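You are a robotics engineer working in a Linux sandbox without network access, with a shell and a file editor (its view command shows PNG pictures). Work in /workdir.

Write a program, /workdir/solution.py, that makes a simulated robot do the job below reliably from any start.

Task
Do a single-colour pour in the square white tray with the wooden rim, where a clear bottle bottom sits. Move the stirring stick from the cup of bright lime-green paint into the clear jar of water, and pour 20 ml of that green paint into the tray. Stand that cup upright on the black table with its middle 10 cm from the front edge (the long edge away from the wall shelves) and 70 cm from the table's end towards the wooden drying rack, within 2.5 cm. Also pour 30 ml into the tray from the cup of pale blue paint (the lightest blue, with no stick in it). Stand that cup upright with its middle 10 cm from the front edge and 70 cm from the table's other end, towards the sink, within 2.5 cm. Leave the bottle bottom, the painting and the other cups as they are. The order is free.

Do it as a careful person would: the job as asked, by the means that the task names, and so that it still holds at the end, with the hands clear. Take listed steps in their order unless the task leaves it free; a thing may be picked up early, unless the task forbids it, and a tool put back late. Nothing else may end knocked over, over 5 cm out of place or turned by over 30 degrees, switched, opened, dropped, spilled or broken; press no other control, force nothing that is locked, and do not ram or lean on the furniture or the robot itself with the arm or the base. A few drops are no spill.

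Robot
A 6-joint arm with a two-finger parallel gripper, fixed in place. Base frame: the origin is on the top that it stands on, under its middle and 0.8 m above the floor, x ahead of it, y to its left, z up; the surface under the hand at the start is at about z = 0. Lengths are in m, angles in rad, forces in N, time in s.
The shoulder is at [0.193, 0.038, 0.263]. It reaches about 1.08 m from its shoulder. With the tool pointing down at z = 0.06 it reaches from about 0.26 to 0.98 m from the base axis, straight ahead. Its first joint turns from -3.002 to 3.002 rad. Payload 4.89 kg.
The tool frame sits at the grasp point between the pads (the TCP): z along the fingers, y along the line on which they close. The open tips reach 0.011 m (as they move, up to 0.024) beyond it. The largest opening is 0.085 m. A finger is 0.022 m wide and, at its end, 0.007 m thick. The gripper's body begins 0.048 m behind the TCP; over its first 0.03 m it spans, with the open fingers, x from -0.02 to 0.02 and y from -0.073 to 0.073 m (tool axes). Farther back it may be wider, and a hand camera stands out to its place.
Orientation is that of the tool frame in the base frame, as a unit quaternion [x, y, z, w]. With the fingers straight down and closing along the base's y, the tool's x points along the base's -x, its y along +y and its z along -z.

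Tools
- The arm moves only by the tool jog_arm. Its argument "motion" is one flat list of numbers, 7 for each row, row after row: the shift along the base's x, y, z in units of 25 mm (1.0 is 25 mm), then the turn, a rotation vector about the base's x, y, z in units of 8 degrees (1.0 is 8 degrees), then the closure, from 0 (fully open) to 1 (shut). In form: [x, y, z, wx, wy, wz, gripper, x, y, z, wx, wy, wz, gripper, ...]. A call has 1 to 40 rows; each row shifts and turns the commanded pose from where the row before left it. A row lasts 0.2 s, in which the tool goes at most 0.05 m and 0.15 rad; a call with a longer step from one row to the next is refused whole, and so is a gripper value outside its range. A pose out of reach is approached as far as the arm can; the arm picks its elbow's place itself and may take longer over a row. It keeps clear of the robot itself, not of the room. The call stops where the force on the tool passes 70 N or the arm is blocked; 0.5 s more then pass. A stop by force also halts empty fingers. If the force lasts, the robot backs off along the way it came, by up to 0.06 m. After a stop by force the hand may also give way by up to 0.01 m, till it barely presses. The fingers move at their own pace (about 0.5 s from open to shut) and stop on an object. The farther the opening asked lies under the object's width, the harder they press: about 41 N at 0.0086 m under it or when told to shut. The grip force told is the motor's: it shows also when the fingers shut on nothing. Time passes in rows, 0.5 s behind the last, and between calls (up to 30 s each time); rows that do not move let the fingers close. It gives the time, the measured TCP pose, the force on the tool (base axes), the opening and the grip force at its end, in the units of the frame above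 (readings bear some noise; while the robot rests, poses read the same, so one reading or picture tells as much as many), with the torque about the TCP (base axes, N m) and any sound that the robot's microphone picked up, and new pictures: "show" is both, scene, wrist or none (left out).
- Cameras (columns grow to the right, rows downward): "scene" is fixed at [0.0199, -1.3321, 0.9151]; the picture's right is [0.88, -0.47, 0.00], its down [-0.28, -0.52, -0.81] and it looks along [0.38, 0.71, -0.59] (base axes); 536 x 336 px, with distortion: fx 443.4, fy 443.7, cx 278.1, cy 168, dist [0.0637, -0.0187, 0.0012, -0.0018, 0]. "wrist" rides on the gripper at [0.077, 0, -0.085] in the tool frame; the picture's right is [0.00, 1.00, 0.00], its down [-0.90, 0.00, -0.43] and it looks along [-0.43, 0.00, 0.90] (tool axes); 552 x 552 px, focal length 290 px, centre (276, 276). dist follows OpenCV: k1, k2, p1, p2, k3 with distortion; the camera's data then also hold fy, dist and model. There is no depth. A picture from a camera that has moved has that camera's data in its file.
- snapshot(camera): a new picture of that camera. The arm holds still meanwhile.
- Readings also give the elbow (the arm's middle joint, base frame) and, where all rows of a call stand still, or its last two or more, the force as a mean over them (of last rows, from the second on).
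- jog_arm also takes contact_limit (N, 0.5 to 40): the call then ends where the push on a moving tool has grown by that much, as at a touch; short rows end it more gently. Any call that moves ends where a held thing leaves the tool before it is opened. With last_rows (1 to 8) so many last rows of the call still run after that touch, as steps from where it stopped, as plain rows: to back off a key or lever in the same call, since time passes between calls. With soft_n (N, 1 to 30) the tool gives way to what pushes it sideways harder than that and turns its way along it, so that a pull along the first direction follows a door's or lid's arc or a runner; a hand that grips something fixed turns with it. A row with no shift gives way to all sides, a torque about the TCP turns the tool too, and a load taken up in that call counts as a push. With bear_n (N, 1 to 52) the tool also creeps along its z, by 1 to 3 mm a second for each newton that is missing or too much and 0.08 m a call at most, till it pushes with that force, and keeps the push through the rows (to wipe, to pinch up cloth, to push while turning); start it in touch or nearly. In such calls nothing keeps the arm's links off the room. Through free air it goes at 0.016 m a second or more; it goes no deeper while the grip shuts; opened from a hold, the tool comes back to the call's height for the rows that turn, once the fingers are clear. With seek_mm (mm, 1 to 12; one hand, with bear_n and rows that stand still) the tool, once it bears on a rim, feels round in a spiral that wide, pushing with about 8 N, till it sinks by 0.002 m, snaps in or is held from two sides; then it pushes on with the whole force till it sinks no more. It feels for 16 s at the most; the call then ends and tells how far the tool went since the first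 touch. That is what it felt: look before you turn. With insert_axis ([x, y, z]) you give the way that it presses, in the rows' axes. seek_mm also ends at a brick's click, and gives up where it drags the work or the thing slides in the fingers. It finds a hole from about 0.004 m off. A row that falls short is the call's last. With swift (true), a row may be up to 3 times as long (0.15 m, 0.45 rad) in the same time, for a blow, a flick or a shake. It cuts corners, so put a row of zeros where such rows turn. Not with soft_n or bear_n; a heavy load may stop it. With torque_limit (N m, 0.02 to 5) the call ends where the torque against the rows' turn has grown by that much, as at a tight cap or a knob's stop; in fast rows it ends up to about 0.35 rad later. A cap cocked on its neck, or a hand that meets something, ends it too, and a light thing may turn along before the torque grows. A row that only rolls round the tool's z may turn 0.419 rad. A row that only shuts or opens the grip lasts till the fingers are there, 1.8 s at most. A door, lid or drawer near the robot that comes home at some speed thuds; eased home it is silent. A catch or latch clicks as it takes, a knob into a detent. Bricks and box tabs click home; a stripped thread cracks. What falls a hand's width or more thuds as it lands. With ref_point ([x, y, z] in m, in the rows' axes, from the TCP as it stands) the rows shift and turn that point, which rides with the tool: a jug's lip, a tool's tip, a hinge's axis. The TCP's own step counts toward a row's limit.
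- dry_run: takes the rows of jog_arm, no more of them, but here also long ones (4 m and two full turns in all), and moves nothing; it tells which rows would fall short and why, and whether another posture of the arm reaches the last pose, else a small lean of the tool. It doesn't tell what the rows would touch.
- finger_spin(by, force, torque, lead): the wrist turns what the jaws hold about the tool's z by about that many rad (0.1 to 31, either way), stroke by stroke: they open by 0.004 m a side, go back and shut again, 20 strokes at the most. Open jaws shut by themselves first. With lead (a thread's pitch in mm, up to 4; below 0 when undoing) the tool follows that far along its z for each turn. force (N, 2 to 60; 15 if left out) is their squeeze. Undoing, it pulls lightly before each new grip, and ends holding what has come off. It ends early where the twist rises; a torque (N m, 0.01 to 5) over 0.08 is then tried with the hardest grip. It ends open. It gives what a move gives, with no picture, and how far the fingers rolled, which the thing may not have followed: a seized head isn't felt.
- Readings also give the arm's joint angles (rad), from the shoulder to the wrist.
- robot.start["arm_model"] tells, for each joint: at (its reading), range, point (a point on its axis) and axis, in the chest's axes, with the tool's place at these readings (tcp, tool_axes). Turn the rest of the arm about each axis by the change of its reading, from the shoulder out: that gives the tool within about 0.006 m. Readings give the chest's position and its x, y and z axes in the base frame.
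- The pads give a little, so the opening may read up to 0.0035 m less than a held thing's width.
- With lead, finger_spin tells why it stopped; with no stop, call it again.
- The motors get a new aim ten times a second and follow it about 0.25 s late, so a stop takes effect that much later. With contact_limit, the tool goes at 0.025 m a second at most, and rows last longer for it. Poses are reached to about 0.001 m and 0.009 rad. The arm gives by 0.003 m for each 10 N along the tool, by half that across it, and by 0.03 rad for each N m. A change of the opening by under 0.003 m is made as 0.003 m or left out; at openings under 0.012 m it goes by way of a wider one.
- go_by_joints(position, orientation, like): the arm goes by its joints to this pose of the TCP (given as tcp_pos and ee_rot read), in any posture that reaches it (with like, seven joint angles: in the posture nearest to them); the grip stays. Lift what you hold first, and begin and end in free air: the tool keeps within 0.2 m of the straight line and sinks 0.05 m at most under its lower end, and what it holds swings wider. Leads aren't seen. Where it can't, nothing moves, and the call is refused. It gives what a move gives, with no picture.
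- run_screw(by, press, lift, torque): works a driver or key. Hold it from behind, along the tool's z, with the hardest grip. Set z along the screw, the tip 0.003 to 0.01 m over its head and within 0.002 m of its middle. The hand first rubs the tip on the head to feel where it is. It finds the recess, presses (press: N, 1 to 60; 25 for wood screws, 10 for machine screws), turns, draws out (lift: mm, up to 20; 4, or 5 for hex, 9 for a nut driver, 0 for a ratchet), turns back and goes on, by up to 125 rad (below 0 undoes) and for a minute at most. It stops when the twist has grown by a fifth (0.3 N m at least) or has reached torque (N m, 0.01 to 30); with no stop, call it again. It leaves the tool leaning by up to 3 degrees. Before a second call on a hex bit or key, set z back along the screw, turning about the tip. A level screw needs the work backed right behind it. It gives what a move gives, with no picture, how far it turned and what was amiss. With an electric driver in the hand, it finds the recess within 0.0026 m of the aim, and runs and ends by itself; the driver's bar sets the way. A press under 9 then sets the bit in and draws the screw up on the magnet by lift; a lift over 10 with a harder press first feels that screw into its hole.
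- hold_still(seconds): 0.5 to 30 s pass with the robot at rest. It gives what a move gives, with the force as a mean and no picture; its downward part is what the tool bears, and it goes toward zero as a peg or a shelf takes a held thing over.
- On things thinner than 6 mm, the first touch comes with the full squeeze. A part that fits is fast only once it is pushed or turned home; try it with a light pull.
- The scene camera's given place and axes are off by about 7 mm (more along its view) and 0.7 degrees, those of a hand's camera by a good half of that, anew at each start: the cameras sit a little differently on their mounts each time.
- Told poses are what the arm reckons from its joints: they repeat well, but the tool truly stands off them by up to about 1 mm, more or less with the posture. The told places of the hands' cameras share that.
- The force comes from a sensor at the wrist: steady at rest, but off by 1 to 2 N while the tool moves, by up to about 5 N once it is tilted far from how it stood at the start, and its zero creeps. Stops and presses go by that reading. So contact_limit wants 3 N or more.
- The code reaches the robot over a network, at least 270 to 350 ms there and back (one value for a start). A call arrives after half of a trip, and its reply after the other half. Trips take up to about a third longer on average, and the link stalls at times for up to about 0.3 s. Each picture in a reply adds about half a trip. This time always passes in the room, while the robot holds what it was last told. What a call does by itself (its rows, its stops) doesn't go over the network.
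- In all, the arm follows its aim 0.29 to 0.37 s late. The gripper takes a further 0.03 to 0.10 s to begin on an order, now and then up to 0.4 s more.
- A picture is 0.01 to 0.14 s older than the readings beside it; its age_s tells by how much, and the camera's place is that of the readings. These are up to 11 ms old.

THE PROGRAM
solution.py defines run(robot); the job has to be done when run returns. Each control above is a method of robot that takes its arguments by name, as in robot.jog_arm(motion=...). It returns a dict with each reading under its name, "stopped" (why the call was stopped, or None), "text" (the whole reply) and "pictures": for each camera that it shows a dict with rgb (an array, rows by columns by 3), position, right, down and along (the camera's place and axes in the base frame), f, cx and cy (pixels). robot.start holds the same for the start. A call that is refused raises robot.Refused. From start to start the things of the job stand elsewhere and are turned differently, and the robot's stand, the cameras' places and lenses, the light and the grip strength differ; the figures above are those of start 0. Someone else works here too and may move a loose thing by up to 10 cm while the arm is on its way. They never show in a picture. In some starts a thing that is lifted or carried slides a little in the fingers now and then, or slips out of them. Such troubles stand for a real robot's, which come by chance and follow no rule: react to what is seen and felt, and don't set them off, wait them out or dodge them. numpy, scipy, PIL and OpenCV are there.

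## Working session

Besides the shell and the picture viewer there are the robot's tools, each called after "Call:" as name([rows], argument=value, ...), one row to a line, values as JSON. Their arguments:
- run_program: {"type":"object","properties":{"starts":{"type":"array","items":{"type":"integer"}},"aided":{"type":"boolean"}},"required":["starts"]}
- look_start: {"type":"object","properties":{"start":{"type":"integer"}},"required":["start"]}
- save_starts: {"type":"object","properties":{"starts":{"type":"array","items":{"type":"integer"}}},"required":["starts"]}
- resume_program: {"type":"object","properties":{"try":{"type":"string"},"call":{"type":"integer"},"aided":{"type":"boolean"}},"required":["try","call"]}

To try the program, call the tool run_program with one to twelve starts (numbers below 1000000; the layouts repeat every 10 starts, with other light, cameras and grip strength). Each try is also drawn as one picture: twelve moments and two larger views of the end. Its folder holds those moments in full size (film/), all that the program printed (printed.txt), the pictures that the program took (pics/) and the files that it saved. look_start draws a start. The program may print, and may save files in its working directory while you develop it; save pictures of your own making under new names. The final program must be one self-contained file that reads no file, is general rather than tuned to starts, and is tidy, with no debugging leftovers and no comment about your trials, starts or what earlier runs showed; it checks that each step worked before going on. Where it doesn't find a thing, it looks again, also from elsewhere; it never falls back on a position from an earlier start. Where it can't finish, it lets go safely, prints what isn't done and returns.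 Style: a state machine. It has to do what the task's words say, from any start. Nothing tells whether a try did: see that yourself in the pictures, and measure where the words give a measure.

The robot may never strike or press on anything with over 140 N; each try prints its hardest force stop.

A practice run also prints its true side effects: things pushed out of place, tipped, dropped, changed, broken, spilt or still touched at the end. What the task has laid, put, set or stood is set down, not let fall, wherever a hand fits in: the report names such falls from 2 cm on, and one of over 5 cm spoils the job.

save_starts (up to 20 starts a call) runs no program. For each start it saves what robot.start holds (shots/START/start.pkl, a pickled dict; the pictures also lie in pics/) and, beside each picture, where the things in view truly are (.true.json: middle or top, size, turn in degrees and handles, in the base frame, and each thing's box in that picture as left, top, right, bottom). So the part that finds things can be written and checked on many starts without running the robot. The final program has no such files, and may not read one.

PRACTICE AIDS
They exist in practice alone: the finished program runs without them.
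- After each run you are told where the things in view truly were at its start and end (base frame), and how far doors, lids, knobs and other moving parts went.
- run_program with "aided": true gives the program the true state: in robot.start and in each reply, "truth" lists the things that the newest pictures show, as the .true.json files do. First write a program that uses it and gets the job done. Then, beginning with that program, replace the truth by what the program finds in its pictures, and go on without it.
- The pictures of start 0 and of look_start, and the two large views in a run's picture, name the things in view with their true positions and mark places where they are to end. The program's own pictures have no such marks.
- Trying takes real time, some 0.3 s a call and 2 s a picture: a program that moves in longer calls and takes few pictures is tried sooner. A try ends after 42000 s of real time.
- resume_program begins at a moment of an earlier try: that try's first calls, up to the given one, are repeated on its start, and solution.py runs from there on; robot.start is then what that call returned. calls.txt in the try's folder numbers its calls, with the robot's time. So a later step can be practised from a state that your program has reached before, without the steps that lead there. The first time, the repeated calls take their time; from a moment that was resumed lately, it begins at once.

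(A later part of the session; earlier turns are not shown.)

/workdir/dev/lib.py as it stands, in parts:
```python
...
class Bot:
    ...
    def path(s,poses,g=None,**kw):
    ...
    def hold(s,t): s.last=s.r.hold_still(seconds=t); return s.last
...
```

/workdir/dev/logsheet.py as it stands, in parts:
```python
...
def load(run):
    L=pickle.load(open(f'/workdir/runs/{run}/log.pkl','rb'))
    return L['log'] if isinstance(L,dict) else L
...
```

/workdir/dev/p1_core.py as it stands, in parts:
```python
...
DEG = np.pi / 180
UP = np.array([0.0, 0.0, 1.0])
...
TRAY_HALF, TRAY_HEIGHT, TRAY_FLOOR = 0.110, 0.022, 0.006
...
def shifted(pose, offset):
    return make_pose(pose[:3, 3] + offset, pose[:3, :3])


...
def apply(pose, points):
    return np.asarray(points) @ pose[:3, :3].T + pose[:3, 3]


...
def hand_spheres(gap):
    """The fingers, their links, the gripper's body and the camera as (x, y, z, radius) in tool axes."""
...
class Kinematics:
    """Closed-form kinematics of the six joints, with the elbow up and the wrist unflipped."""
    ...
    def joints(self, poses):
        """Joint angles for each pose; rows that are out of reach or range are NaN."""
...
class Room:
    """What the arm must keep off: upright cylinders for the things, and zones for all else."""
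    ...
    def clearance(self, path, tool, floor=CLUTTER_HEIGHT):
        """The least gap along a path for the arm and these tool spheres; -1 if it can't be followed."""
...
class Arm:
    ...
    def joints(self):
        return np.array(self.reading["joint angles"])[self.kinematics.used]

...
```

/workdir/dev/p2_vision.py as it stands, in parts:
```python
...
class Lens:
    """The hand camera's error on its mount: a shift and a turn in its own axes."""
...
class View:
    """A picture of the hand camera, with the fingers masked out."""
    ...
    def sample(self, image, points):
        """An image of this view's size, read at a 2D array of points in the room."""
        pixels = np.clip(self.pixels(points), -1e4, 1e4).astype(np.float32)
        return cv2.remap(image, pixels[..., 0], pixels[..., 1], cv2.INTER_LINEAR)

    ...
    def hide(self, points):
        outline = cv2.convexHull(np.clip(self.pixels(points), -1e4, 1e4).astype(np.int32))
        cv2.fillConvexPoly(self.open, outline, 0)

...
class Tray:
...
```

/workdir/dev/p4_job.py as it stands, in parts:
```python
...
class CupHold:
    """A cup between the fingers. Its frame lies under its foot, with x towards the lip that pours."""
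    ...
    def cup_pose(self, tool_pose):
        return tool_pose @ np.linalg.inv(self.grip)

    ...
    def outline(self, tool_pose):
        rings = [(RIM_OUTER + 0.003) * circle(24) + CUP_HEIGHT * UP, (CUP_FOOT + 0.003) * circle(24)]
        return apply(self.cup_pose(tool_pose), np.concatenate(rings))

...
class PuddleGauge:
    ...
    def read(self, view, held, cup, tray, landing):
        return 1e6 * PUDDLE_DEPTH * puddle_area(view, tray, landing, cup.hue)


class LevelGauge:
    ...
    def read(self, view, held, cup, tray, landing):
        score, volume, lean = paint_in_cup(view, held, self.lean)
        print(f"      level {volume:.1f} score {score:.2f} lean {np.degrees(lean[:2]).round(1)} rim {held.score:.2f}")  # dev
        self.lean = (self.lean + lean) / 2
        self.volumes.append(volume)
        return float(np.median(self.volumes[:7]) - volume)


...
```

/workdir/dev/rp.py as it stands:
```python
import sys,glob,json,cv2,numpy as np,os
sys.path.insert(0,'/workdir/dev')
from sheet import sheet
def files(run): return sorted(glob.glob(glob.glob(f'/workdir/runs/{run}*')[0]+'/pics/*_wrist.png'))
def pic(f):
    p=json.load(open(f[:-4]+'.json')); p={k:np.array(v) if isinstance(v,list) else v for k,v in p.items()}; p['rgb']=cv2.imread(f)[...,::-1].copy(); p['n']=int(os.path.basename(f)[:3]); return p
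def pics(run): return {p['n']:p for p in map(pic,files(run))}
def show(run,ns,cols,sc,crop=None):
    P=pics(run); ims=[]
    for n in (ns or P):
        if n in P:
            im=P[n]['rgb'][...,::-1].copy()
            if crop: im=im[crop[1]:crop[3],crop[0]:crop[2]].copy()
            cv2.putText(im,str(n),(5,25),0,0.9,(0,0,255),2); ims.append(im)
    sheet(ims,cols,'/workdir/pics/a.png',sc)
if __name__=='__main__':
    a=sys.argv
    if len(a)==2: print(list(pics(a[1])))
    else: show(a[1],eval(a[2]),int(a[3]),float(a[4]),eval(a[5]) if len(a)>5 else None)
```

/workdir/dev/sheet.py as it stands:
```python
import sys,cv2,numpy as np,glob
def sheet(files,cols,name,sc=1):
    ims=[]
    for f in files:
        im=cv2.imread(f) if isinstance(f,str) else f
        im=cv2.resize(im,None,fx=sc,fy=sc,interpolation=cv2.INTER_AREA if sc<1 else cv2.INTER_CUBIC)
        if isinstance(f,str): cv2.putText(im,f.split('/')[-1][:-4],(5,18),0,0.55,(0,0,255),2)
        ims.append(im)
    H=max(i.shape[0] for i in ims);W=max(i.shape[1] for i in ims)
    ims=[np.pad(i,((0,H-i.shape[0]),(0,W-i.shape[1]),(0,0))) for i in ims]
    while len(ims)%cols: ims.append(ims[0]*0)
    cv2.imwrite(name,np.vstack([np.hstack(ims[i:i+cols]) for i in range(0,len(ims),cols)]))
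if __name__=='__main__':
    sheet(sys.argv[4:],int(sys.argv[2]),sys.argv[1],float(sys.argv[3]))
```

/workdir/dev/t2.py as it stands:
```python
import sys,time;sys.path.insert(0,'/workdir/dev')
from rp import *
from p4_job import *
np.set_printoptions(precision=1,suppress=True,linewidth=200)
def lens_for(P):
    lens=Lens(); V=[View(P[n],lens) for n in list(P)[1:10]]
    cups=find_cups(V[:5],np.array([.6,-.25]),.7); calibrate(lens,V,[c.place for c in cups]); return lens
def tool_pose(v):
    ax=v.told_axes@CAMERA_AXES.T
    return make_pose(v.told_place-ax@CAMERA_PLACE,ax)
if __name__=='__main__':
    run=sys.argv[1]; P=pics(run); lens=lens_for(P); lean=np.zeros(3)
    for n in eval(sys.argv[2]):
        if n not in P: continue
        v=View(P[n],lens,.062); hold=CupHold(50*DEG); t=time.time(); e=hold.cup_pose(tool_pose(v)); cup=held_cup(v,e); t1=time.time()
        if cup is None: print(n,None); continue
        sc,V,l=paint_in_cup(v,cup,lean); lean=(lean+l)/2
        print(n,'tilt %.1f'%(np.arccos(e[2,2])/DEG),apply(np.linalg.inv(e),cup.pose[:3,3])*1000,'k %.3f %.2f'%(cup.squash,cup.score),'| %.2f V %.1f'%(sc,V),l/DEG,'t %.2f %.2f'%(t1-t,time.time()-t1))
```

```bash
cd /workdir; grep -v level runs/016_start2/printed.txt | cut -c1-200 | sed -n 1,140p
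```

```text
[0] choose_chore
[0] survey
  table Table(corner=array([-0.2487517,  0.0316288,  0.       ]), along=array([ 0.70750178, -0.70671156,  0.        ]), length=np.float64(1.9038675261080518)) lens [-0.3  1.8  2.5 -5.2  4.1  5.7]
[56] choose_chore
[56] pick_stick
  green Cup(place=array([ 0.56340947, -0.0759085 ,  0.        ]), hue=102.33348846435547, saturation=0.9886480569839478, whiteness=244.2783203125, stick=Stick(top=array([ 0.5853835 , -0.11396864,  0.1
  cup again [ 0.3 -0.9  0. ]
  stick gap 0.0019 28.6
[82] put_stick
  held stick 0.0019 [ 0.8182  0.004  -0.001   0.1139]
  jar again [-0.002 -0.004  0.   ]
  stick down False -0.004212154890258113
[99] check_stick
  stick in jar Stick(top=array([ 0.48634384, -0.35255013,  0.09940601]), down=array([-0.17956019,  0.51707364, -0.83689485]), score=0.48584210872650146)
[113] choose_chore
[113] pick_cup
  cup Cup(place=array([ 0.56462825, -0.07801166,  0.        ]), hue=102.32694244384766, saturation=0.9920787215232849, whiteness=239.417236328125, stick=None, bare=True)
  yaw -15.032015008888337 [ 0.64278761  0.         -0.76604444]
  cup again [0.4 0.5 0. ]
  grip 0.0631 4.3
  grip 0.0624 17.4
  held cup 0.0624 17.4 [ 0.2  0.2 -0.4] 0.78
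  held cup 0.0624 16.5 [ 0.  -0.6 -0. ] 0.74
[143] find_tray
  held cup 0.0624 16.8 [-0.2  0.8  0. ] 0.77
  tray Tray(place=array([ 0.55264014, -0.51188486,  0.        ]), yaw=np.float64(0.7853981633974483))
[147] pour
  pour [ 0.46464014 -0.51188486  0.        ] -180.0 [-0.0622254  0.0622254  0.       ]
  held cup 0.0619 14.4 [-0.4 -0.4  2.8] 0.74
    159.3 tilt 45.0 poured 0.0 flow 0.00
    161.3 tilt 48.0 poured 0.0 flow 0.00
    163.3 tilt 51.0 poured 0.0 flow 0.00
    165.6 tilt 54.0 poured 0.0 flow 0.00
    167.4 tilt 55.2 poured 0.0 flow 0.00
    169.3 tilt 56.4 poured 0.0 flow 0.00
    171.1 tilt 57.6 poured 0.0 flow 0.00
    173.0 tilt 58.8 poured 0.0 flow 0.00
    174.9 tilt 60.0 poured 0.0 flow 0.00
    176.8 tilt 61.2 poured 0.0 flow 0.00
    178.8 tilt 62.4 poured 0.0 flow 0.00
    180.6 tilt 63.6 poured 0.0 flow 0.00
    182.6 tilt 64.8 poured 0.0 flow 0.00
    184.4 tilt 66.0 poured 0.0 flow 0.00
    186.3 tilt 67.2 poured 0.0 flow 0.00
    188.1 tilt 68.4 poured 0.0 flow 0.00
    190.0 tilt 69.6 poured 0.0 flow 0.00
    191.9 tilt 70.8 poured 0.0 flow 0.00
    193.7 tilt 72.0 poured 0.0 flow 0.00
    195.6 tilt 73.2 poured 0.0 flow 0.00
    197.4 tilt 74.4 poured 0.0 flow 0.00
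    199.3 tilt 75.6 poured 0.0 flow 0.00
    201.2 tilt 76.8 poured 3.2 flow 1.69
    203.0 tilt 76.8 poured 5.7 flow 1.40
    204.9 tilt 77.6 poured 7.5 flow 0.91
    206.8 tilt 78.4 poured 8.9 flow 0.78
    208.7 tilt 79.2 poured 10.9 flow 1.03
    210.6 tilt 80.0 poured 12.5 flow 0.86
    212.5 tilt 80.8 poured 14.1 flow 0.82
    214.4 tilt 81.6 poured 15.5 flow 0.74
    216.3 tilt 82.4 poured 16.7 flow 0.62
    218.2 tilt 83.2 poured 17.5 flow 0.43
    220.1 tilt 84.0 poured 18.2 flow 0.39
    221.9 tilt 84.8 poured 18.7 flow 0.24
    223.8 tilt 85.6 poured 19.5 flow 0.43
  poured [22.6 23.6 23.9]
[238] stand_cup
  held cup 0.0616 13.6 [0.8 0.2 2.4] 0.66
  set down True [-0.4 -0.5 -0.4]
[254] check_cup
  stands [-0.  -0.2  0. ] [ 0.3171707  -0.39231912  0.        ]
[254] choose_chore
[254] pick_cup
  cup Cup(place=array([ 0.92442917, -0.45168272,  0.        ]), hue=198.22943115234375, saturation=0.38691243529319763, whiteness=243.71826171875, stick=None, bare=True)
  yaw -22.532015008888276 [ 0.64278761  0.         -0.76604444]
  cup again [-0.2  0.7  0. ]
  grip 0.0636 8.7
  grip 0.0628 17.7
  held cup 0.0628 17.7 [0.6 0.  0.8] 0.62
  held cup 0.0628 17.9 [-0.2 -0.2 -0.4] 0.58
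[276] find_tray
  held cup 0.0628 17.9 [0.2 0.4 0. ] 0.58
  tray Tray(place=array([ 0.55264014, -0.50888486,  0.        ]), yaw=np.float64(0.7853981633974483))
[282] pour
  pour [ 0.64064014 -0.50888486  0.        ] -150.00000000000003 [ 0.0622254 -0.0622254  0.       ]
  held cup 0.0624 16.3 [-0.2 -0.4  2. ] 0.6
    300.6 tilt 45.0 poured 0.0 flow 0.00
    302.9 tilt 48.0 poured -0.7 flow -0.30
    305.1 tilt 51.0 poured 0.1 flow 0.34
    307.5 tilt 54.0 poured -1.3 flow -0.55
    309.7 tilt 55.2 poured -0.0 flow 0.57
    311.8 tilt 56.4 poured 3.0 flow 1.44
    313.9 tilt 57.0 poured 2.4 flow -0.29
    315.9 tilt 58.2 poured 2.1 flow -0.13
    318.1 tilt 59.4 poured -13.4 flow -7.04
    320.1 tilt 60.6 poured -1.8 flow 5.78
    322.1 tilt 60.6 poured -0.6 flow 0.57
    324.1 tilt 61.8 poured -1.5 flow -0.42
    326.0 tilt 63.0 poured 3.0 flow 2.35
    328.1 tilt 63.0 poured 7.4 flow 2.09
    329.9 tilt 63.0 poured 9.4 flow 1.13
    331.9 tilt 63.6 poured 9.0 flow -0.20
    334.0 tilt 64.2 poured 10.1 flow 0.55
    335.9 tilt 64.8 poured 10.2 flow 0.05
    337.9 tilt 65.4 poured 7.9 flow -1.14
    339.9 tilt 66.0 poured 9.8 flow 0.94
    341.9 tilt 66.6 poured 11.2 flow 0.67
    343.8 tilt 67.2 poured 10.1 flow -0.56
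    345.8 tilt 67.8 poured 7.6 flow -1.25
    347.7 tilt 68.4 poured 6.9 flow -0.34
    349.7 tilt 69.0 poured 7.2 flow 0.13
    351.6 tilt 69.6 poured 3.8 flow -1.80
    353.6 tilt 70.2 poured 0.5 flow -1.65
    355.6 tilt 71.4 poured 8.2 flow 3.90
    357.5 tilt 71.4 poured 3.4 flow -2.56
    359.4 tilt 72.0 poured 8.8 flow 2.85
    361.4 tilt 72.0 poured 4.0 flow -2.38
    363.2 tilt 72.6 poured 8.4 flow 2.40
    365.1 tilt 72.6 poured 9.4 flow 0.55
    367.1 tilt 73.2 poured 3.6 flow -2.91
    369.1 tilt 73.8 poured 0.9 flow -1.37
    370.9 tilt 75.0 poured 8.4 flow 4.17
    372.9 tilt 75.0 poured 9.9 flow 0.78
    374.9 tilt 75.6 poured 3.2 flow -3.34
    376.9 tilt 76.2 poured 12.8 flow 4.77
    378.9 tilt 76.2 poured 12.8 flow 0.03
    380.8 tilt 76.8 poured 13.7 flow 0.44
    382.8 tilt 77.4 poured 12.0 flow -0.81
    384.8 tilt 78.0 poured 18.5 flow 3.24
    386.7 tilt 78.0 poured 17.4 flow -0.60
    388.6 tilt 78.6 poured 16.6 flow -0.42
    390.6 tilt 79.2 poured 19.0 flow 1.22
    392.4 tilt 79.8 poured 19.9 flow 0.48
    394.4 tilt 80.4 poured 20.9 flow 0.48
    396.2 tilt 81.0 poured 19.7 flow -0.64
    398.2 tilt 81.6 poured 19.3 flow -0.18
    400.1 tilt 82.2 poured 19.7 flow 0.22
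    402.1 tilt 82.8 poured 23.8 flow 2.00
    403.9 tilt 82.8 poured 27.5 flow 2.07
    405.8 tilt 82.8 poured 23.9 flow -1.92
    407.8 tilt 83.4 poured 23.7 flow -0.09
```

```bash
cd /workdir; grep -v level runs/016_start1/printed.txt | cut -c1-200 | sed -n 1,75p; grep level runs/016_start2/printed.txt | head -50
```

```text
[0] choose_chore
[0] survey
  table Table(corner=array([-0.25014724,  0.03463479,  0.        ]), along=array([ 0.70571265, -0.70849817,  0.        ]), length=np.float64(1.9053305323186545)) lens [ 2.7 -0.1  3.2 -5.7  0.9 -6.4]
[58] choose_chore
[58] pick_stick
  green Cup(place=array([ 0.56362272, -0.07691057,  0.        ]), hue=103.64920043945312, saturation=0.9919230341911316, whiteness=245.15380859375, stick=Stick(top=array([ 0.58695054, -0.11424289,  0.
  cup again [ 0.7 -0.3  0. ]
  stick gap 0.002 36.4
[84] put_stick
  held stick 0.002 [ 0.7994  0.004  -0.001   0.1139]
  jar again [-0.004 -0.002  0.   ]
  stick down False -0.004512154890258108
[101] check_stick
  stick in jar Stick(top=array([ 0.46700708, -0.37565762,  0.09923382]), down=array([-0.21600537,  0.50544492, -0.83538441]), score=0.5311747789382935)
[116] choose_chore
[116] pick_cup
  cup Cup(place=array([ 0.56538464, -0.08011624,  0.        ]), hue=103.54293060302734, saturation=0.9949468970298767, whiteness=248.84228515625, stick=None, bare=True)
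  yaw -14.887146376947944 [ 0.64278761  0.         -0.76604444]
  cup again [0.8 0.5 0. ]
  grip 0.0632 6.2
  grip 0.062 18.5
  held cup 0.062 18.5 [ 0.4  0.6 -1.2] 0.78
  held cup 0.062 17.5 [-0.2 -0.2  0. ] 0.78
[145] find_tray
  held cup 0.062 17.5 [-0.2  0.2  0.4] 0.77
  tray Tray(place=array([ 0.55244829, -0.51269952,  0.        ]), yaw=np.float64(0.7853981633974483))
[149] pour
  pour [ 0.46444829 -0.51269952  0.        ] -180.0 [-0.0622254  0.0622254  0.       ]
  held cup 0.062 17.4 [-0.4  0.2  0. ] 0.78
    161.3 tilt 45.0 poured 0.0 flow 0.00
    163.3 tilt 48.0 poured 0.0 flow 0.00
    165.5 tilt 51.0 poured 0.0 flow 0.00
    167.6 tilt 54.0 poured 0.0 flow 0.00
    169.5 tilt 55.2 poured 0.0 flow 0.00
    171.2 tilt 56.4 poured 0.0 flow 0.00
    173.1 tilt 57.6 poured 0.0 flow 0.00
    175.0 tilt 58.8 poured 0.0 flow 0.00
    176.8 tilt 60.0 poured 0.0 flow 0.00
    178.7 tilt 61.2 poured 0.0 flow 0.00
    180.6 tilt 62.4 poured 0.0 flow 0.00
    182.5 tilt 63.6 poured 0.0 flow 0.00
    184.4 tilt 64.8 poured 0.0 flow 0.00
    186.3 tilt 66.0 poured 0.0 flow 0.00
    188.2 tilt 67.2 poured 0.0 flow 0.00
    190.0 tilt 68.4 poured 0.0 flow 0.00
    191.9 tilt 69.6 poured 0.0 flow 0.00
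    193.7 tilt 70.8 poured 0.0 flow 0.00
    195.6 tilt 72.0 poured 0.0 flow 0.00
    197.5 tilt 73.2 poured 3.7 flow 1.94
    199.4 tilt 73.2 poured 6.6 flow 1.56
    201.2 tilt 74.0 poured 8.7 flow 1.13
    203.1 tilt 74.8 poured 10.8 flow 1.11
    204.9 tilt 75.6 poured 12.6 flow 1.02
    206.8 tilt 76.4 poured 14.2 flow 0.85
    208.6 tilt 77.2 poured 15.9 flow 0.93
    210.5 tilt 78.0 poured 17.3 flow 0.72
    212.4 tilt 78.8 poured 18.7 flow 0.76
    214.2 tilt 79.6 poured 20.2 flow 0.79
  poured [21.9 22.8 22.9]
[228] stand_cup
  held cup 0.062 17.6 [ 0.6 -0.8 -0.4] 0.74
  set down True [ 0.1  0.6 -0.5]
[247] check_cup
  stands [0.  0.2 0. ] [ 0.31470143 -0.39074267  0.        ]
[247] choose_chore
[247] pick_cup
  cup Cup(place=array([ 0.92404762, -0.45266648,  0.        ]), hue=198.8532257080078, saturation=0.42906105518341064, whiteness=222.103515625, stick=None, bare=True)
  yaw -22.387146376947886 [ 0.64278761  0.         -0.76604444]
  cup again [0.3 0.5 0. ]
  grip 0.0636 6.4
  grip 0.062 20.6
  held cup 0.062 20.6 [0.4 0.4 0.4] 0.66
  held cup 0.062 20.5 [0. 0. 0.] 0.64
[276] find_tray
  held cup 0.062 20.9 [0.  0.2 0. ] 0.62
      level 36.8 score 0.72 lean [0.5 2.5] rim 0.59
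      level 38.2 score 0.74 lean [0.2 2.2] rim 0.58
      level 36.8 score 0.67 lean [-0.8  4.8] rim 0.59
      level 38.8 score 0.72 lean [0.2 2.2] rim 0.59
      level 38.3 score 0.70 lean [0.5 2.2] rim 0.59
      level 34.5 score 0.65 lean [-0.8  1.5] rim 0.59
      level 34.4 score 0.67 lean [-0.8  2.5] rim 0.59
      level 34.7 score 0.62 lean [0.5 5.2] rim 0.59
      level 50.2 score 0.64 lean [-0.   6.8] rim 0.59
      level 38.6 score 0.77 lean [-1.   7.3] rim 0.58
      level 37.5 score 0.77 lean [-1.   7.3] rim 0.59
      level 38.3 score 0.79 lean [-0.8  8.8] rim 0.59
      level 33.9 score 0.77 lean [-0.3 10.8] rim 0.59
      level 29.5 score 0.80 lean [-1.  12.3] rim 0.59
      level 27.5 score 0.79 lean [-1.3 13.8] rim 0.59
      level 27.9 score 0.77 lean [-1.  13.3] rim 0.59
      level 26.7 score 0.67 lean [-1.5 12.8] rim 0.59
      level 26.6 score 0.67 lean [-1.8 12.3] rim 0.59
      level 28.9 score 0.63 lean [-1.5 10. ] rim 0.59
      level 27.0 score 0.59 lean [-0.5 10.8] rim 0.59
      level 25.7 score 0.71 lean [-1.5 11. ] rim 0.59
      level 26.8 score 0.65 lean [-2.2 10. ] rim 0.59
      level 29.3 score 0.61 lean [-2.2  8. ] rim 0.59
      level 29.9 score 0.62 lean [-2.   7.3] rim 0.59
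      level 29.7 score 0.59 lean [-2.5  6.8] rim 0.59
      level 33.1 score 0.59 lean [-1.8  4.5] rim 0.59
      level 36.4 score 0.56 lean [-1.   3.5] rim 0.59
      level 28.6 score 0.57 lean [-2.5  4.8] rim 0.59
      level 33.5 score 0.59 lean [-2.   1.8] rim 0.59
      level 28.0 score 0.55 lean [-3.5  4.2] rim 0.59
      level 32.8 score 0.58 lean [-2.3  1.8] rim 0.59
      level 28.5 score 0.60 lean [-2.5  2.8] rim 0.57
      level 27.4 score 0.69 lean [-2.   3.3] rim 0.58
      level 33.2 score 0.75 lean [-0.8  1. ] rim 0.58
      level 36.0 score 0.80 lean [-0.  0.] rim 0.57
      level 28.5 score 0.76 lean [0.7 1. ] rim 0.58
      level 26.9 score 0.86 lean [0.5 2. ] rim 0.57
      level 33.6 score 0.74 lean [ 0.2 -1. ] rim 0.58
      level 24.1 score 0.72 lean [0.2 1.3] rim 0.58
      level 24.0 score 0.75 lean [0.2 1.3] rim 0.58
      level 23.2 score 0.78 lean [0.2 1.5] rim 0.57
      level 24.8 score 0.76 lean [0.2 0.8] rim 0.56
      level 18.3 score 0.69 lean [0.7 1. ] rim 0.57
      level 19.5 score 0.77 lean [0.5 2. ] rim 0.57
      level 20.3 score 0.77 lean [-0.  1.] rim 0.58
      level 17.8 score 0.73 lean [1.2 1.8] rim 0.57
      level 17.0 score 0.72 lean [0.7 1.5] rim 0.56
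      level 16.0 score 0.65 lean [0.2 0. ] rim 0.58
      level 17.1 score 0.74 lean [-0.   0.3] rim 0.57
      level 17.5 score 0.63 lean [ 0.2 -1. ] rim 0.56
```

```bash
cd /workdir; python dev/rp.py 016_start2; grep -n -E " (300\.6|326\.0|345\.8|365\.1|376\.9|384\.8|400\.1|42[0-9]\.[0-9]|49[0-9]\.[0-9]) s" runs/016_start2/calls.txt | head -30
```

```text
[0, 2, 5, 7, 10, 12, 16, 18, 21, 23, 26, 28, 33, 39, 49, 51, 54, 56, 59, 63, 66, 69, 71, 75, 77, 79, 81, 84, 86, 88, 90, 92, 95, 97, 99, 101, 103, 106, 108, 110, 112, 114, 116, 119, 121, 123, 125, 127, 129, 132, 134, 136, 138, 140, 142, 145, 147, 149, 151, 153, 155, 160, 167, 169, 172, 174, 178, 181, 183, 187, 190, 192, 194, 197, 199, 201, 203, 205, 207, 209, 211, 214, 216, 218, 220, 222, 224, 226, 228, 230, 233, 235, 237, 239, 241, 243, 245, 247, 249, 251, 254, 256, 258, 260, 262, 264, 266, 268, 270, 272, 275, 277, 279, 281, 283, 285, 287, 289, 291, 293, 295, 298, 300, 302, 304, 306, 308, 310, 312, 314, 316, 318, 321, 323, 325, 327, 329, 331, 334, 336, 338, 340, 343, 345, 347, 349, 351, 354, 356, 358, 360, 362, 365, 368, 370, 372, 374, 376, 382, 388, 390, 392, 395, 397]
161:161 300.6 s jog_arm
185:185 326.0 s jog_arm
205:205 345.8 s jog_arm
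225:225 365.1 s jog_arm
237:237 376.9 s jog_arm
245:245 384.8 s jog_arm
261:261 400.1 s jog_arm
283:283 421.4 s jog_arm
284:284 421.8 s snapshot
285:285 423.3 s jog_arm
286:286 423.7 s snapshot
287:287 425.3 s jog_arm
288:288 425.6 s snapshot
289:289 427.2 s jog_arm
290:290 427.6 s snapshot
291:291 429.8 s jog_arm
340:340 491.1 s jog_arm
341:341 493.3 s jog_arm
```

```bash
cd /workdir; python dev/rp.py 016_start2 '[181,209,254,264,270,279,298,312,340,376]' 5 0.7
```

```text
(no output)
```

View /workdir/pics/a.png

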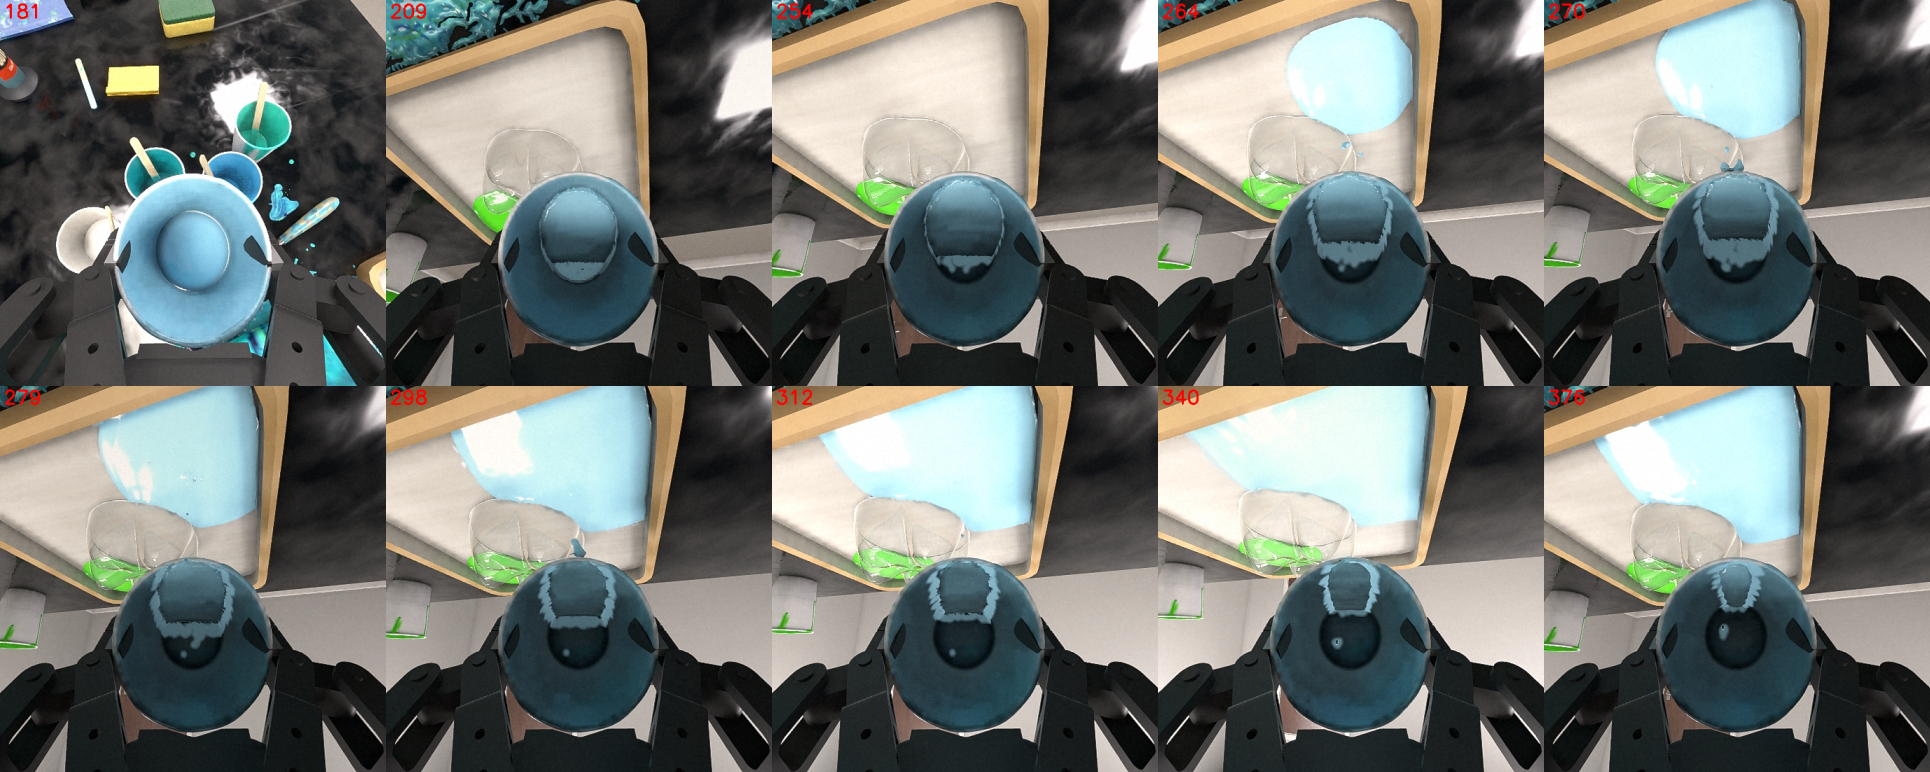

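```bash
cd /workdir; python dev/rp.py 016_start1; python dev/rp.py 016_start1 '[165,187,205,212,214,218,227,238,245,254]' 5 0.7
```

```text
[0, 2, 5, 7, 10, 12, 16, 18, 21, 23, 26, 28, 33, 39, 49, 51, 54, 56, 59, 63, 66, 68, 71, 74, 77, 79, 81, 83, 85, 88, 90, 92, 94, 96, 99, 101, 103, 105, 107, 109, 112, 114, 116, 118, 120, 123, 125, 127, 129, 131, 133, 136, 138, 140, 142, 147, 154, 157, 159, 161, 166, 168, 170, 174, 177, 179, 181, 184, 186, 188, 190, 192, 194, 196, 198, 201, 203, 205, 207, 209, 211, 213, 215, 217, 220, 222, 224, 226, 228, 230, 232, 234, 236, 238, 241, 243, 245, 248, 250, 252, 254, 260, 267, 269, 271, 274, 276]
```

View /workdir/pics/a.png

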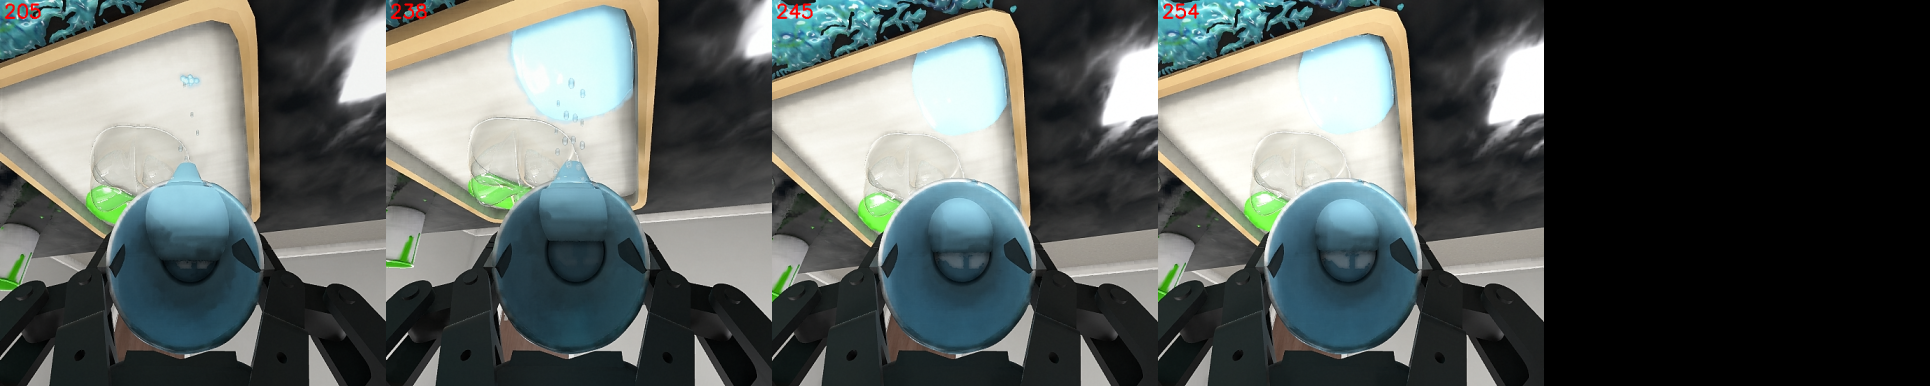

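```bash
cd /workdir
cat > dev/t_pud.py <<'EOF'
import sys;sys.path.insert(0,'/workdir/dev')
from t2 import *
import re
def trays(run):
    t=open(glob.glob(f'/workdir/runs/{run}*')[0]+'/printed.txt').read()
    return [Tray(np.array([float(a),float(b),0]),float(c)) for a,b,c in re.findall(r'tray Tray\(place=array\(\[ *([-\d.]+), *([-\d.]+),.*?yaw=np.float64\(([-\d.]+)',t)]
if __name__=='__main__':
    ims=[]
    for run,k,ns in eval(sys.argv[1]):
        P=pics(run); lens=lens_for(P); tray=trays(run)[k]
        for n in ns:
            v=View(P[n],lens,.062); pose=tool_pose(v); hold=CupHold(50*DEG); v.hide(hold.outline(pose))
            x,y=np.meshgrid(*[np.arange(-.115,.1151,.001)]*2); pts=apply(tray.frame,np.stack([x,y,0*x+TRAY_FLOOR+.002],-1))
            im=v.sample(v.rgb,pts)*(.4+.6*v.sample(v.open,pts))[...,None]
            im=cv2.resize(im[::-1,:,::-1].astype(np.uint8),None,fx=1.6,fy=1.6); cv2.putText(im,'%d %.0f'%(n,np.arccos(hold.cup_pose(pose)[2,2])/DEG),(150,190),0,.6,(0,0,255),2); ims.append(im)
    sheet(ims,5,'/workdir/pics/a.png',1)
EOF
python dev/t_pud.py "[('016_start2',0,[129,138,147,149,155]),('016_start2',1,[258,264,270,279,298]),('016_start1',1,[209,215,226,238,254])]"
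```

```text
(no output)
```

View /workdir/pics/a.png

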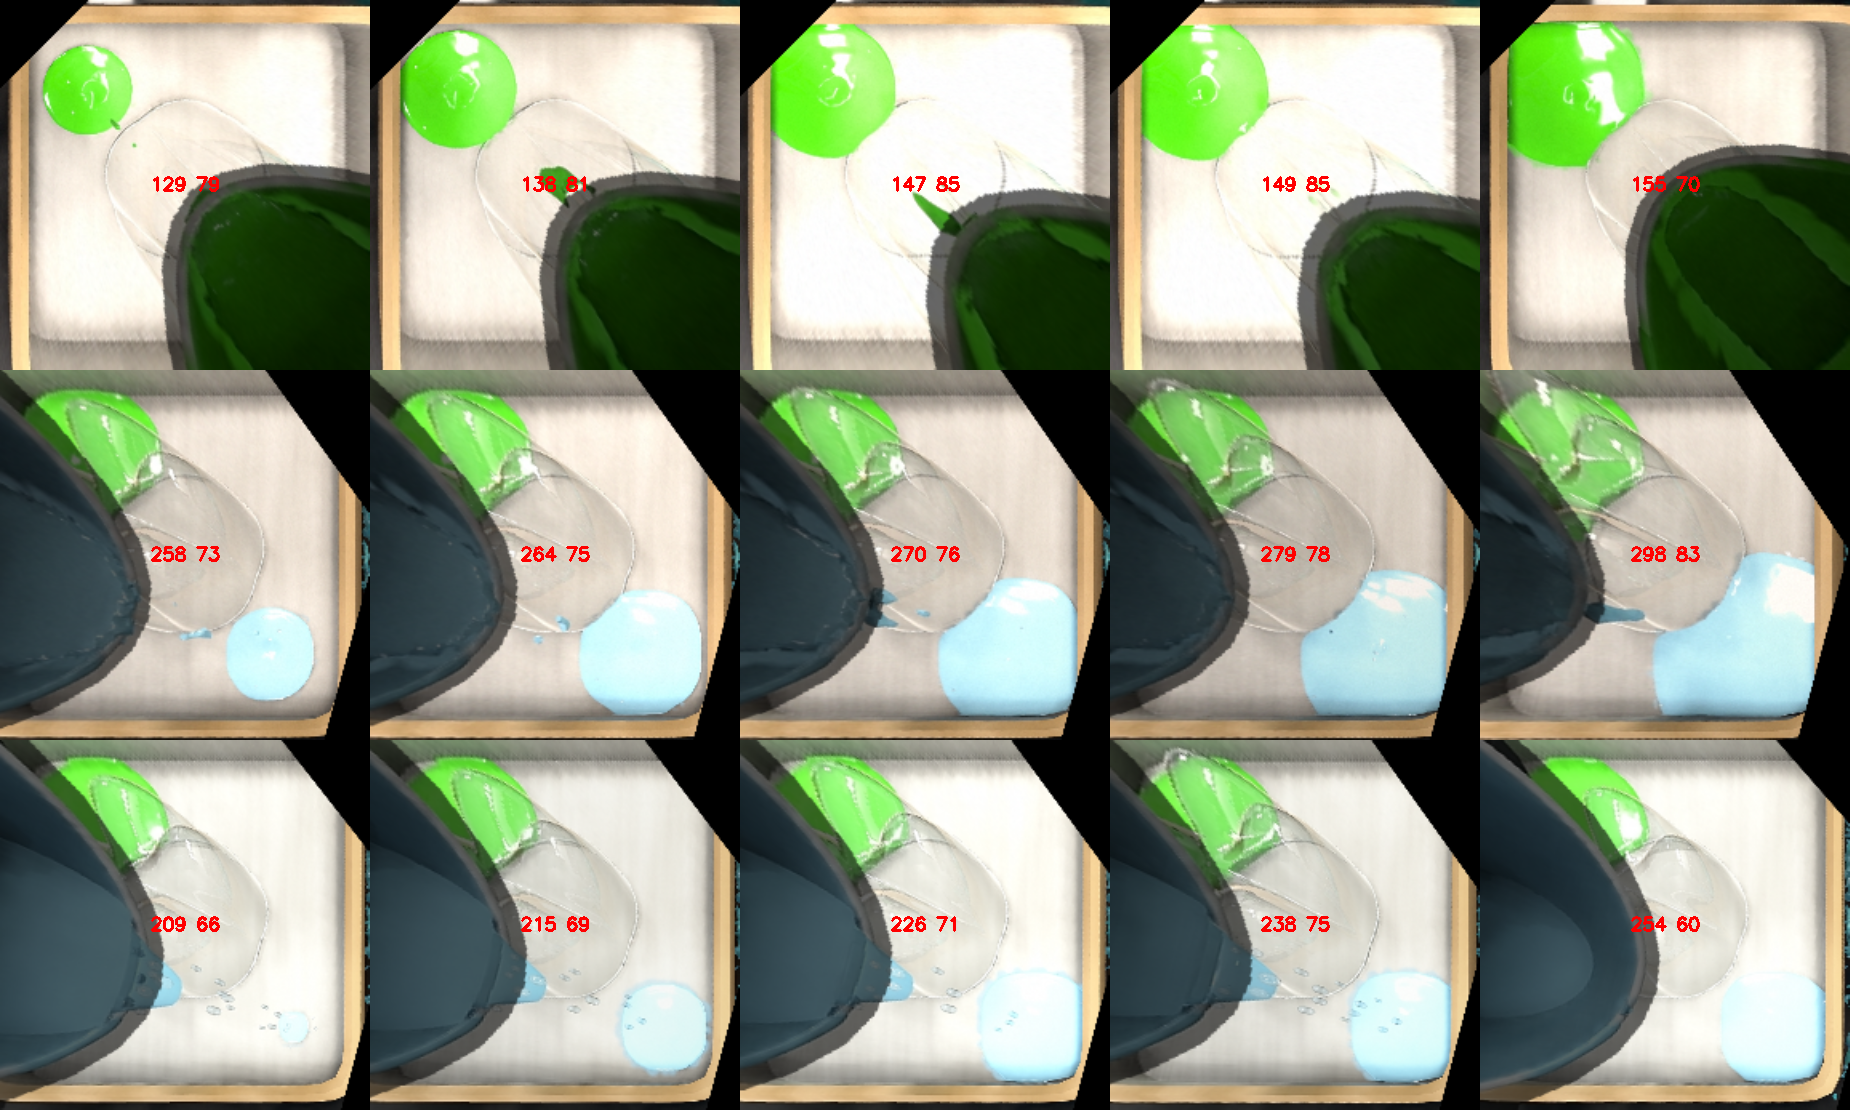

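```bash
cd /workdir; python dev/rp.py 016_start9; head -12 runs/016_start9/printed.txt | cut -c1-220; python dev/rp.py 016_start9 '[2,5,7,18,21,23,26,28,30,33,35,38,40]' 5 0.7
```

```text
[0, 2, 5, 7, 10, 12, 16, 18, 21, 25, 28, 31, 35, 41, 45, 49, 55, 59, 63, 69, 73, 77, 83, 87, 90, 96, 100, 104, 109, 113]
[0] choose_chore
[0] survey
  table Table(corner=array([1.60580024, 0.15215526, 0.        ]), along=array([-9.99999686e-01,  7.91943653e-04,  0.00000000e+00]), length=np.float64(1.9053347655963124)) lens [-4.3  5.3 -1.3  1.6  1.2  8.2]
[61] choose_chore
[61] pick_stick
  green Cup(place=array([ 0.9484115 , -0.34528931,  0.        ]), hue=101.81690979003906, saturation=0.988744854927063, whiteness=224.309326171875, stick=Stick(top=array([ 0.90548918, -0.33772095,  0.09860844]), down=arr
  cup again None
pick_stick: the cup has been moved
[79] recover
[84] choose_chore
[84] pick_stick
  green Cup(place=array([ 0.94832436, -0.34504872,  0.        ]), hue=100.95075225830078, saturation=0.9876662492752075, whiteness=236.3720703125, stick=Stick(top=array([ 0.90533666, -0.3359114 ,  0.10071707]), down=arra
```

View /workdir/pics/a.png

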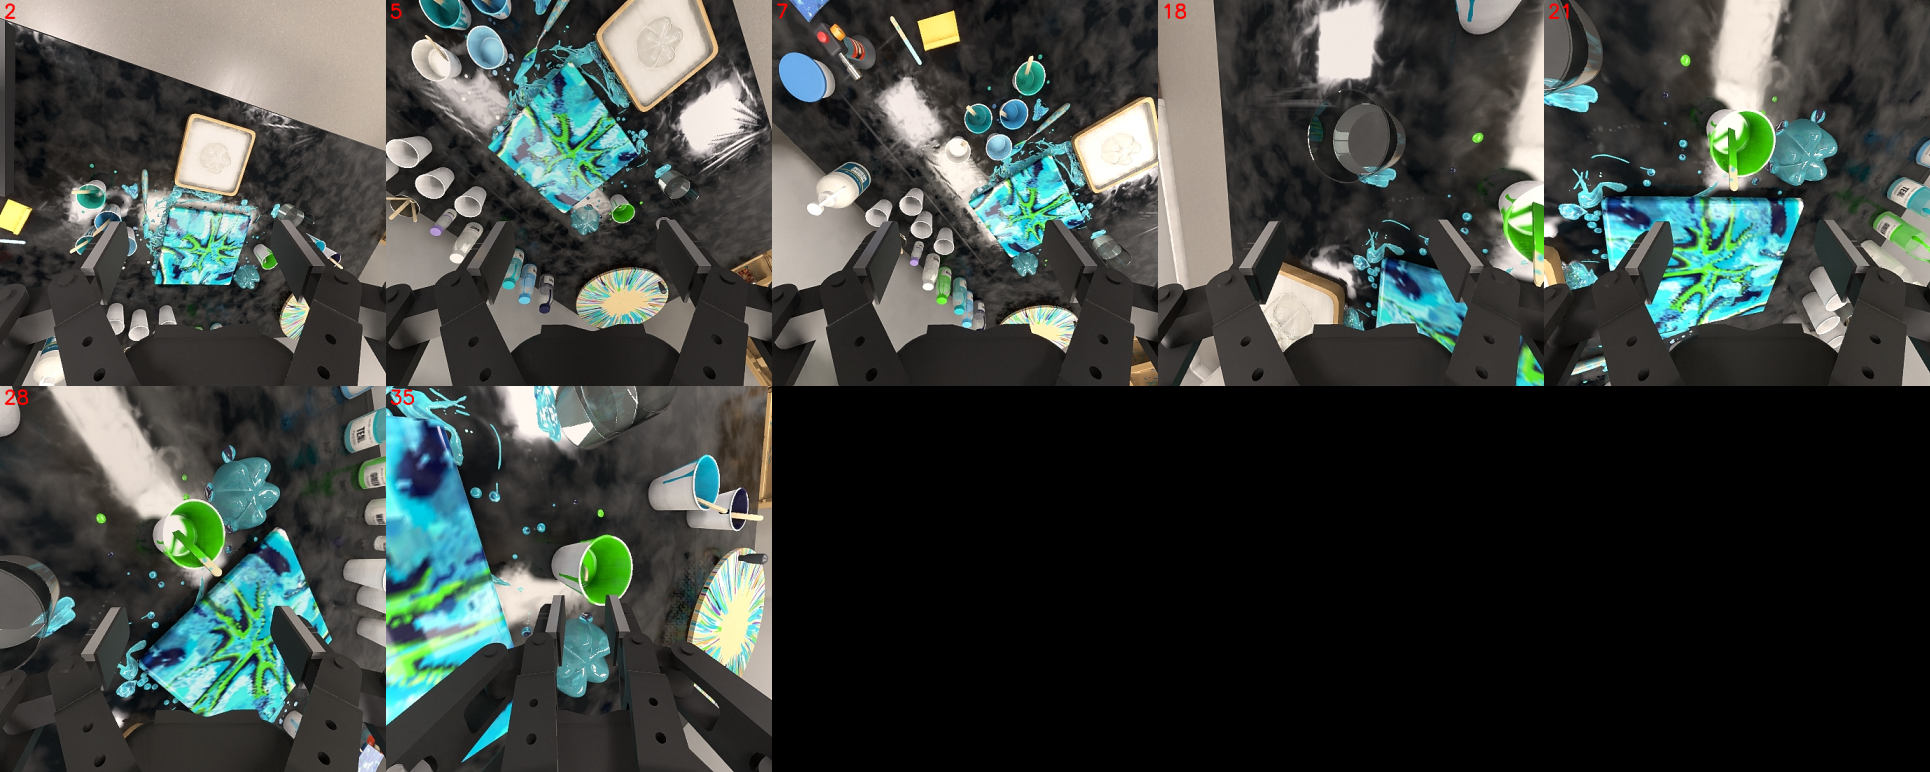

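```bash
cd /workdir; cat > dev/t3.py <<'EOF'
import sys,pickle;sys.path.insert(0,'/workdir/dev')
from t2 import *
np.set_printoptions(precision=3)
st=pickle.load(open('/workdir/shots/9/start.pkl','rb')); K=Kinematics(st); print(K.low,K.high)
P=pics('016_start9')
for n in (104,109,113):
    pose=tool_pose(View(P[n],Lens())); print(n,pose[:3,3],K.joints(pose),K.joints(shifted(pose,UP*max(.001,.22-pose[2,3]))), Room(K).clearance([pose],hand_spheres(.085)))
EOF
python dev/t3.py; tail -32 runs/016_start9/calls.txt
```

```text
[-1.7   -1.608  0.25  -1.102  0.35  -3.004] [1.7   1.905 2.812 4.715 2.792 3.004]
104 [ 0.873 -0.347  0.151] [[-0.685  0.934  1.173  2.477  1.091  1.106]] [[-0.685  0.853  1.134  2.356  1.091  1.106]] 0.0801107909341255
109 [ 0.922 -0.299  0.191] [[-0.389  1.165  0.479  1.781  1.926  2.767]] [[-0.389  1.159  0.417  1.713  1.926  2.767]] 0.09209689293866419
113 [ 0.909 -0.353  0.195] [[-0.625  1.243  0.264  1.514  1.251 -2.852]] [[nan nan nan nan nan nan]] 0.12949433640898703
94 265.8 s jog_arm
95 266.9 s jog_arm
96 268.1 s jog_arm
97 269.2 s jog_arm
98 270.3 s jog_arm
99 271.5 s jog_arm
100 272.6 s jog_arm
101 273.8 s jog_arm
102 274.9 s jog_arm
103 276.1 s jog_arm
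104 277.2 s jog_arm
105 278.5 s jog_arm
106 279.6 s jog_arm
107 280.7 s jog_arm
108 281.9 s jog_arm
109 283.1 s jog_arm
110 284.1 s jog_arm
111 285.3 s jog_arm
112 286.4 s jog_arm
113 287.5 s jog_arm
114 288.7 s jog_arm
115 289.9 s jog_arm
116 291.1 s jog_arm
117 292.2 s jog_arm
118 293.4 s jog_arm
119 294.5 s jog_arm
120 295.7 s jog_arm
121 296.8 s jog_arm
122 297.9 s jog_arm
123 299.0 s jog_arm
124 300.1 s jog_arm
125 301.2 s jog_arm
```

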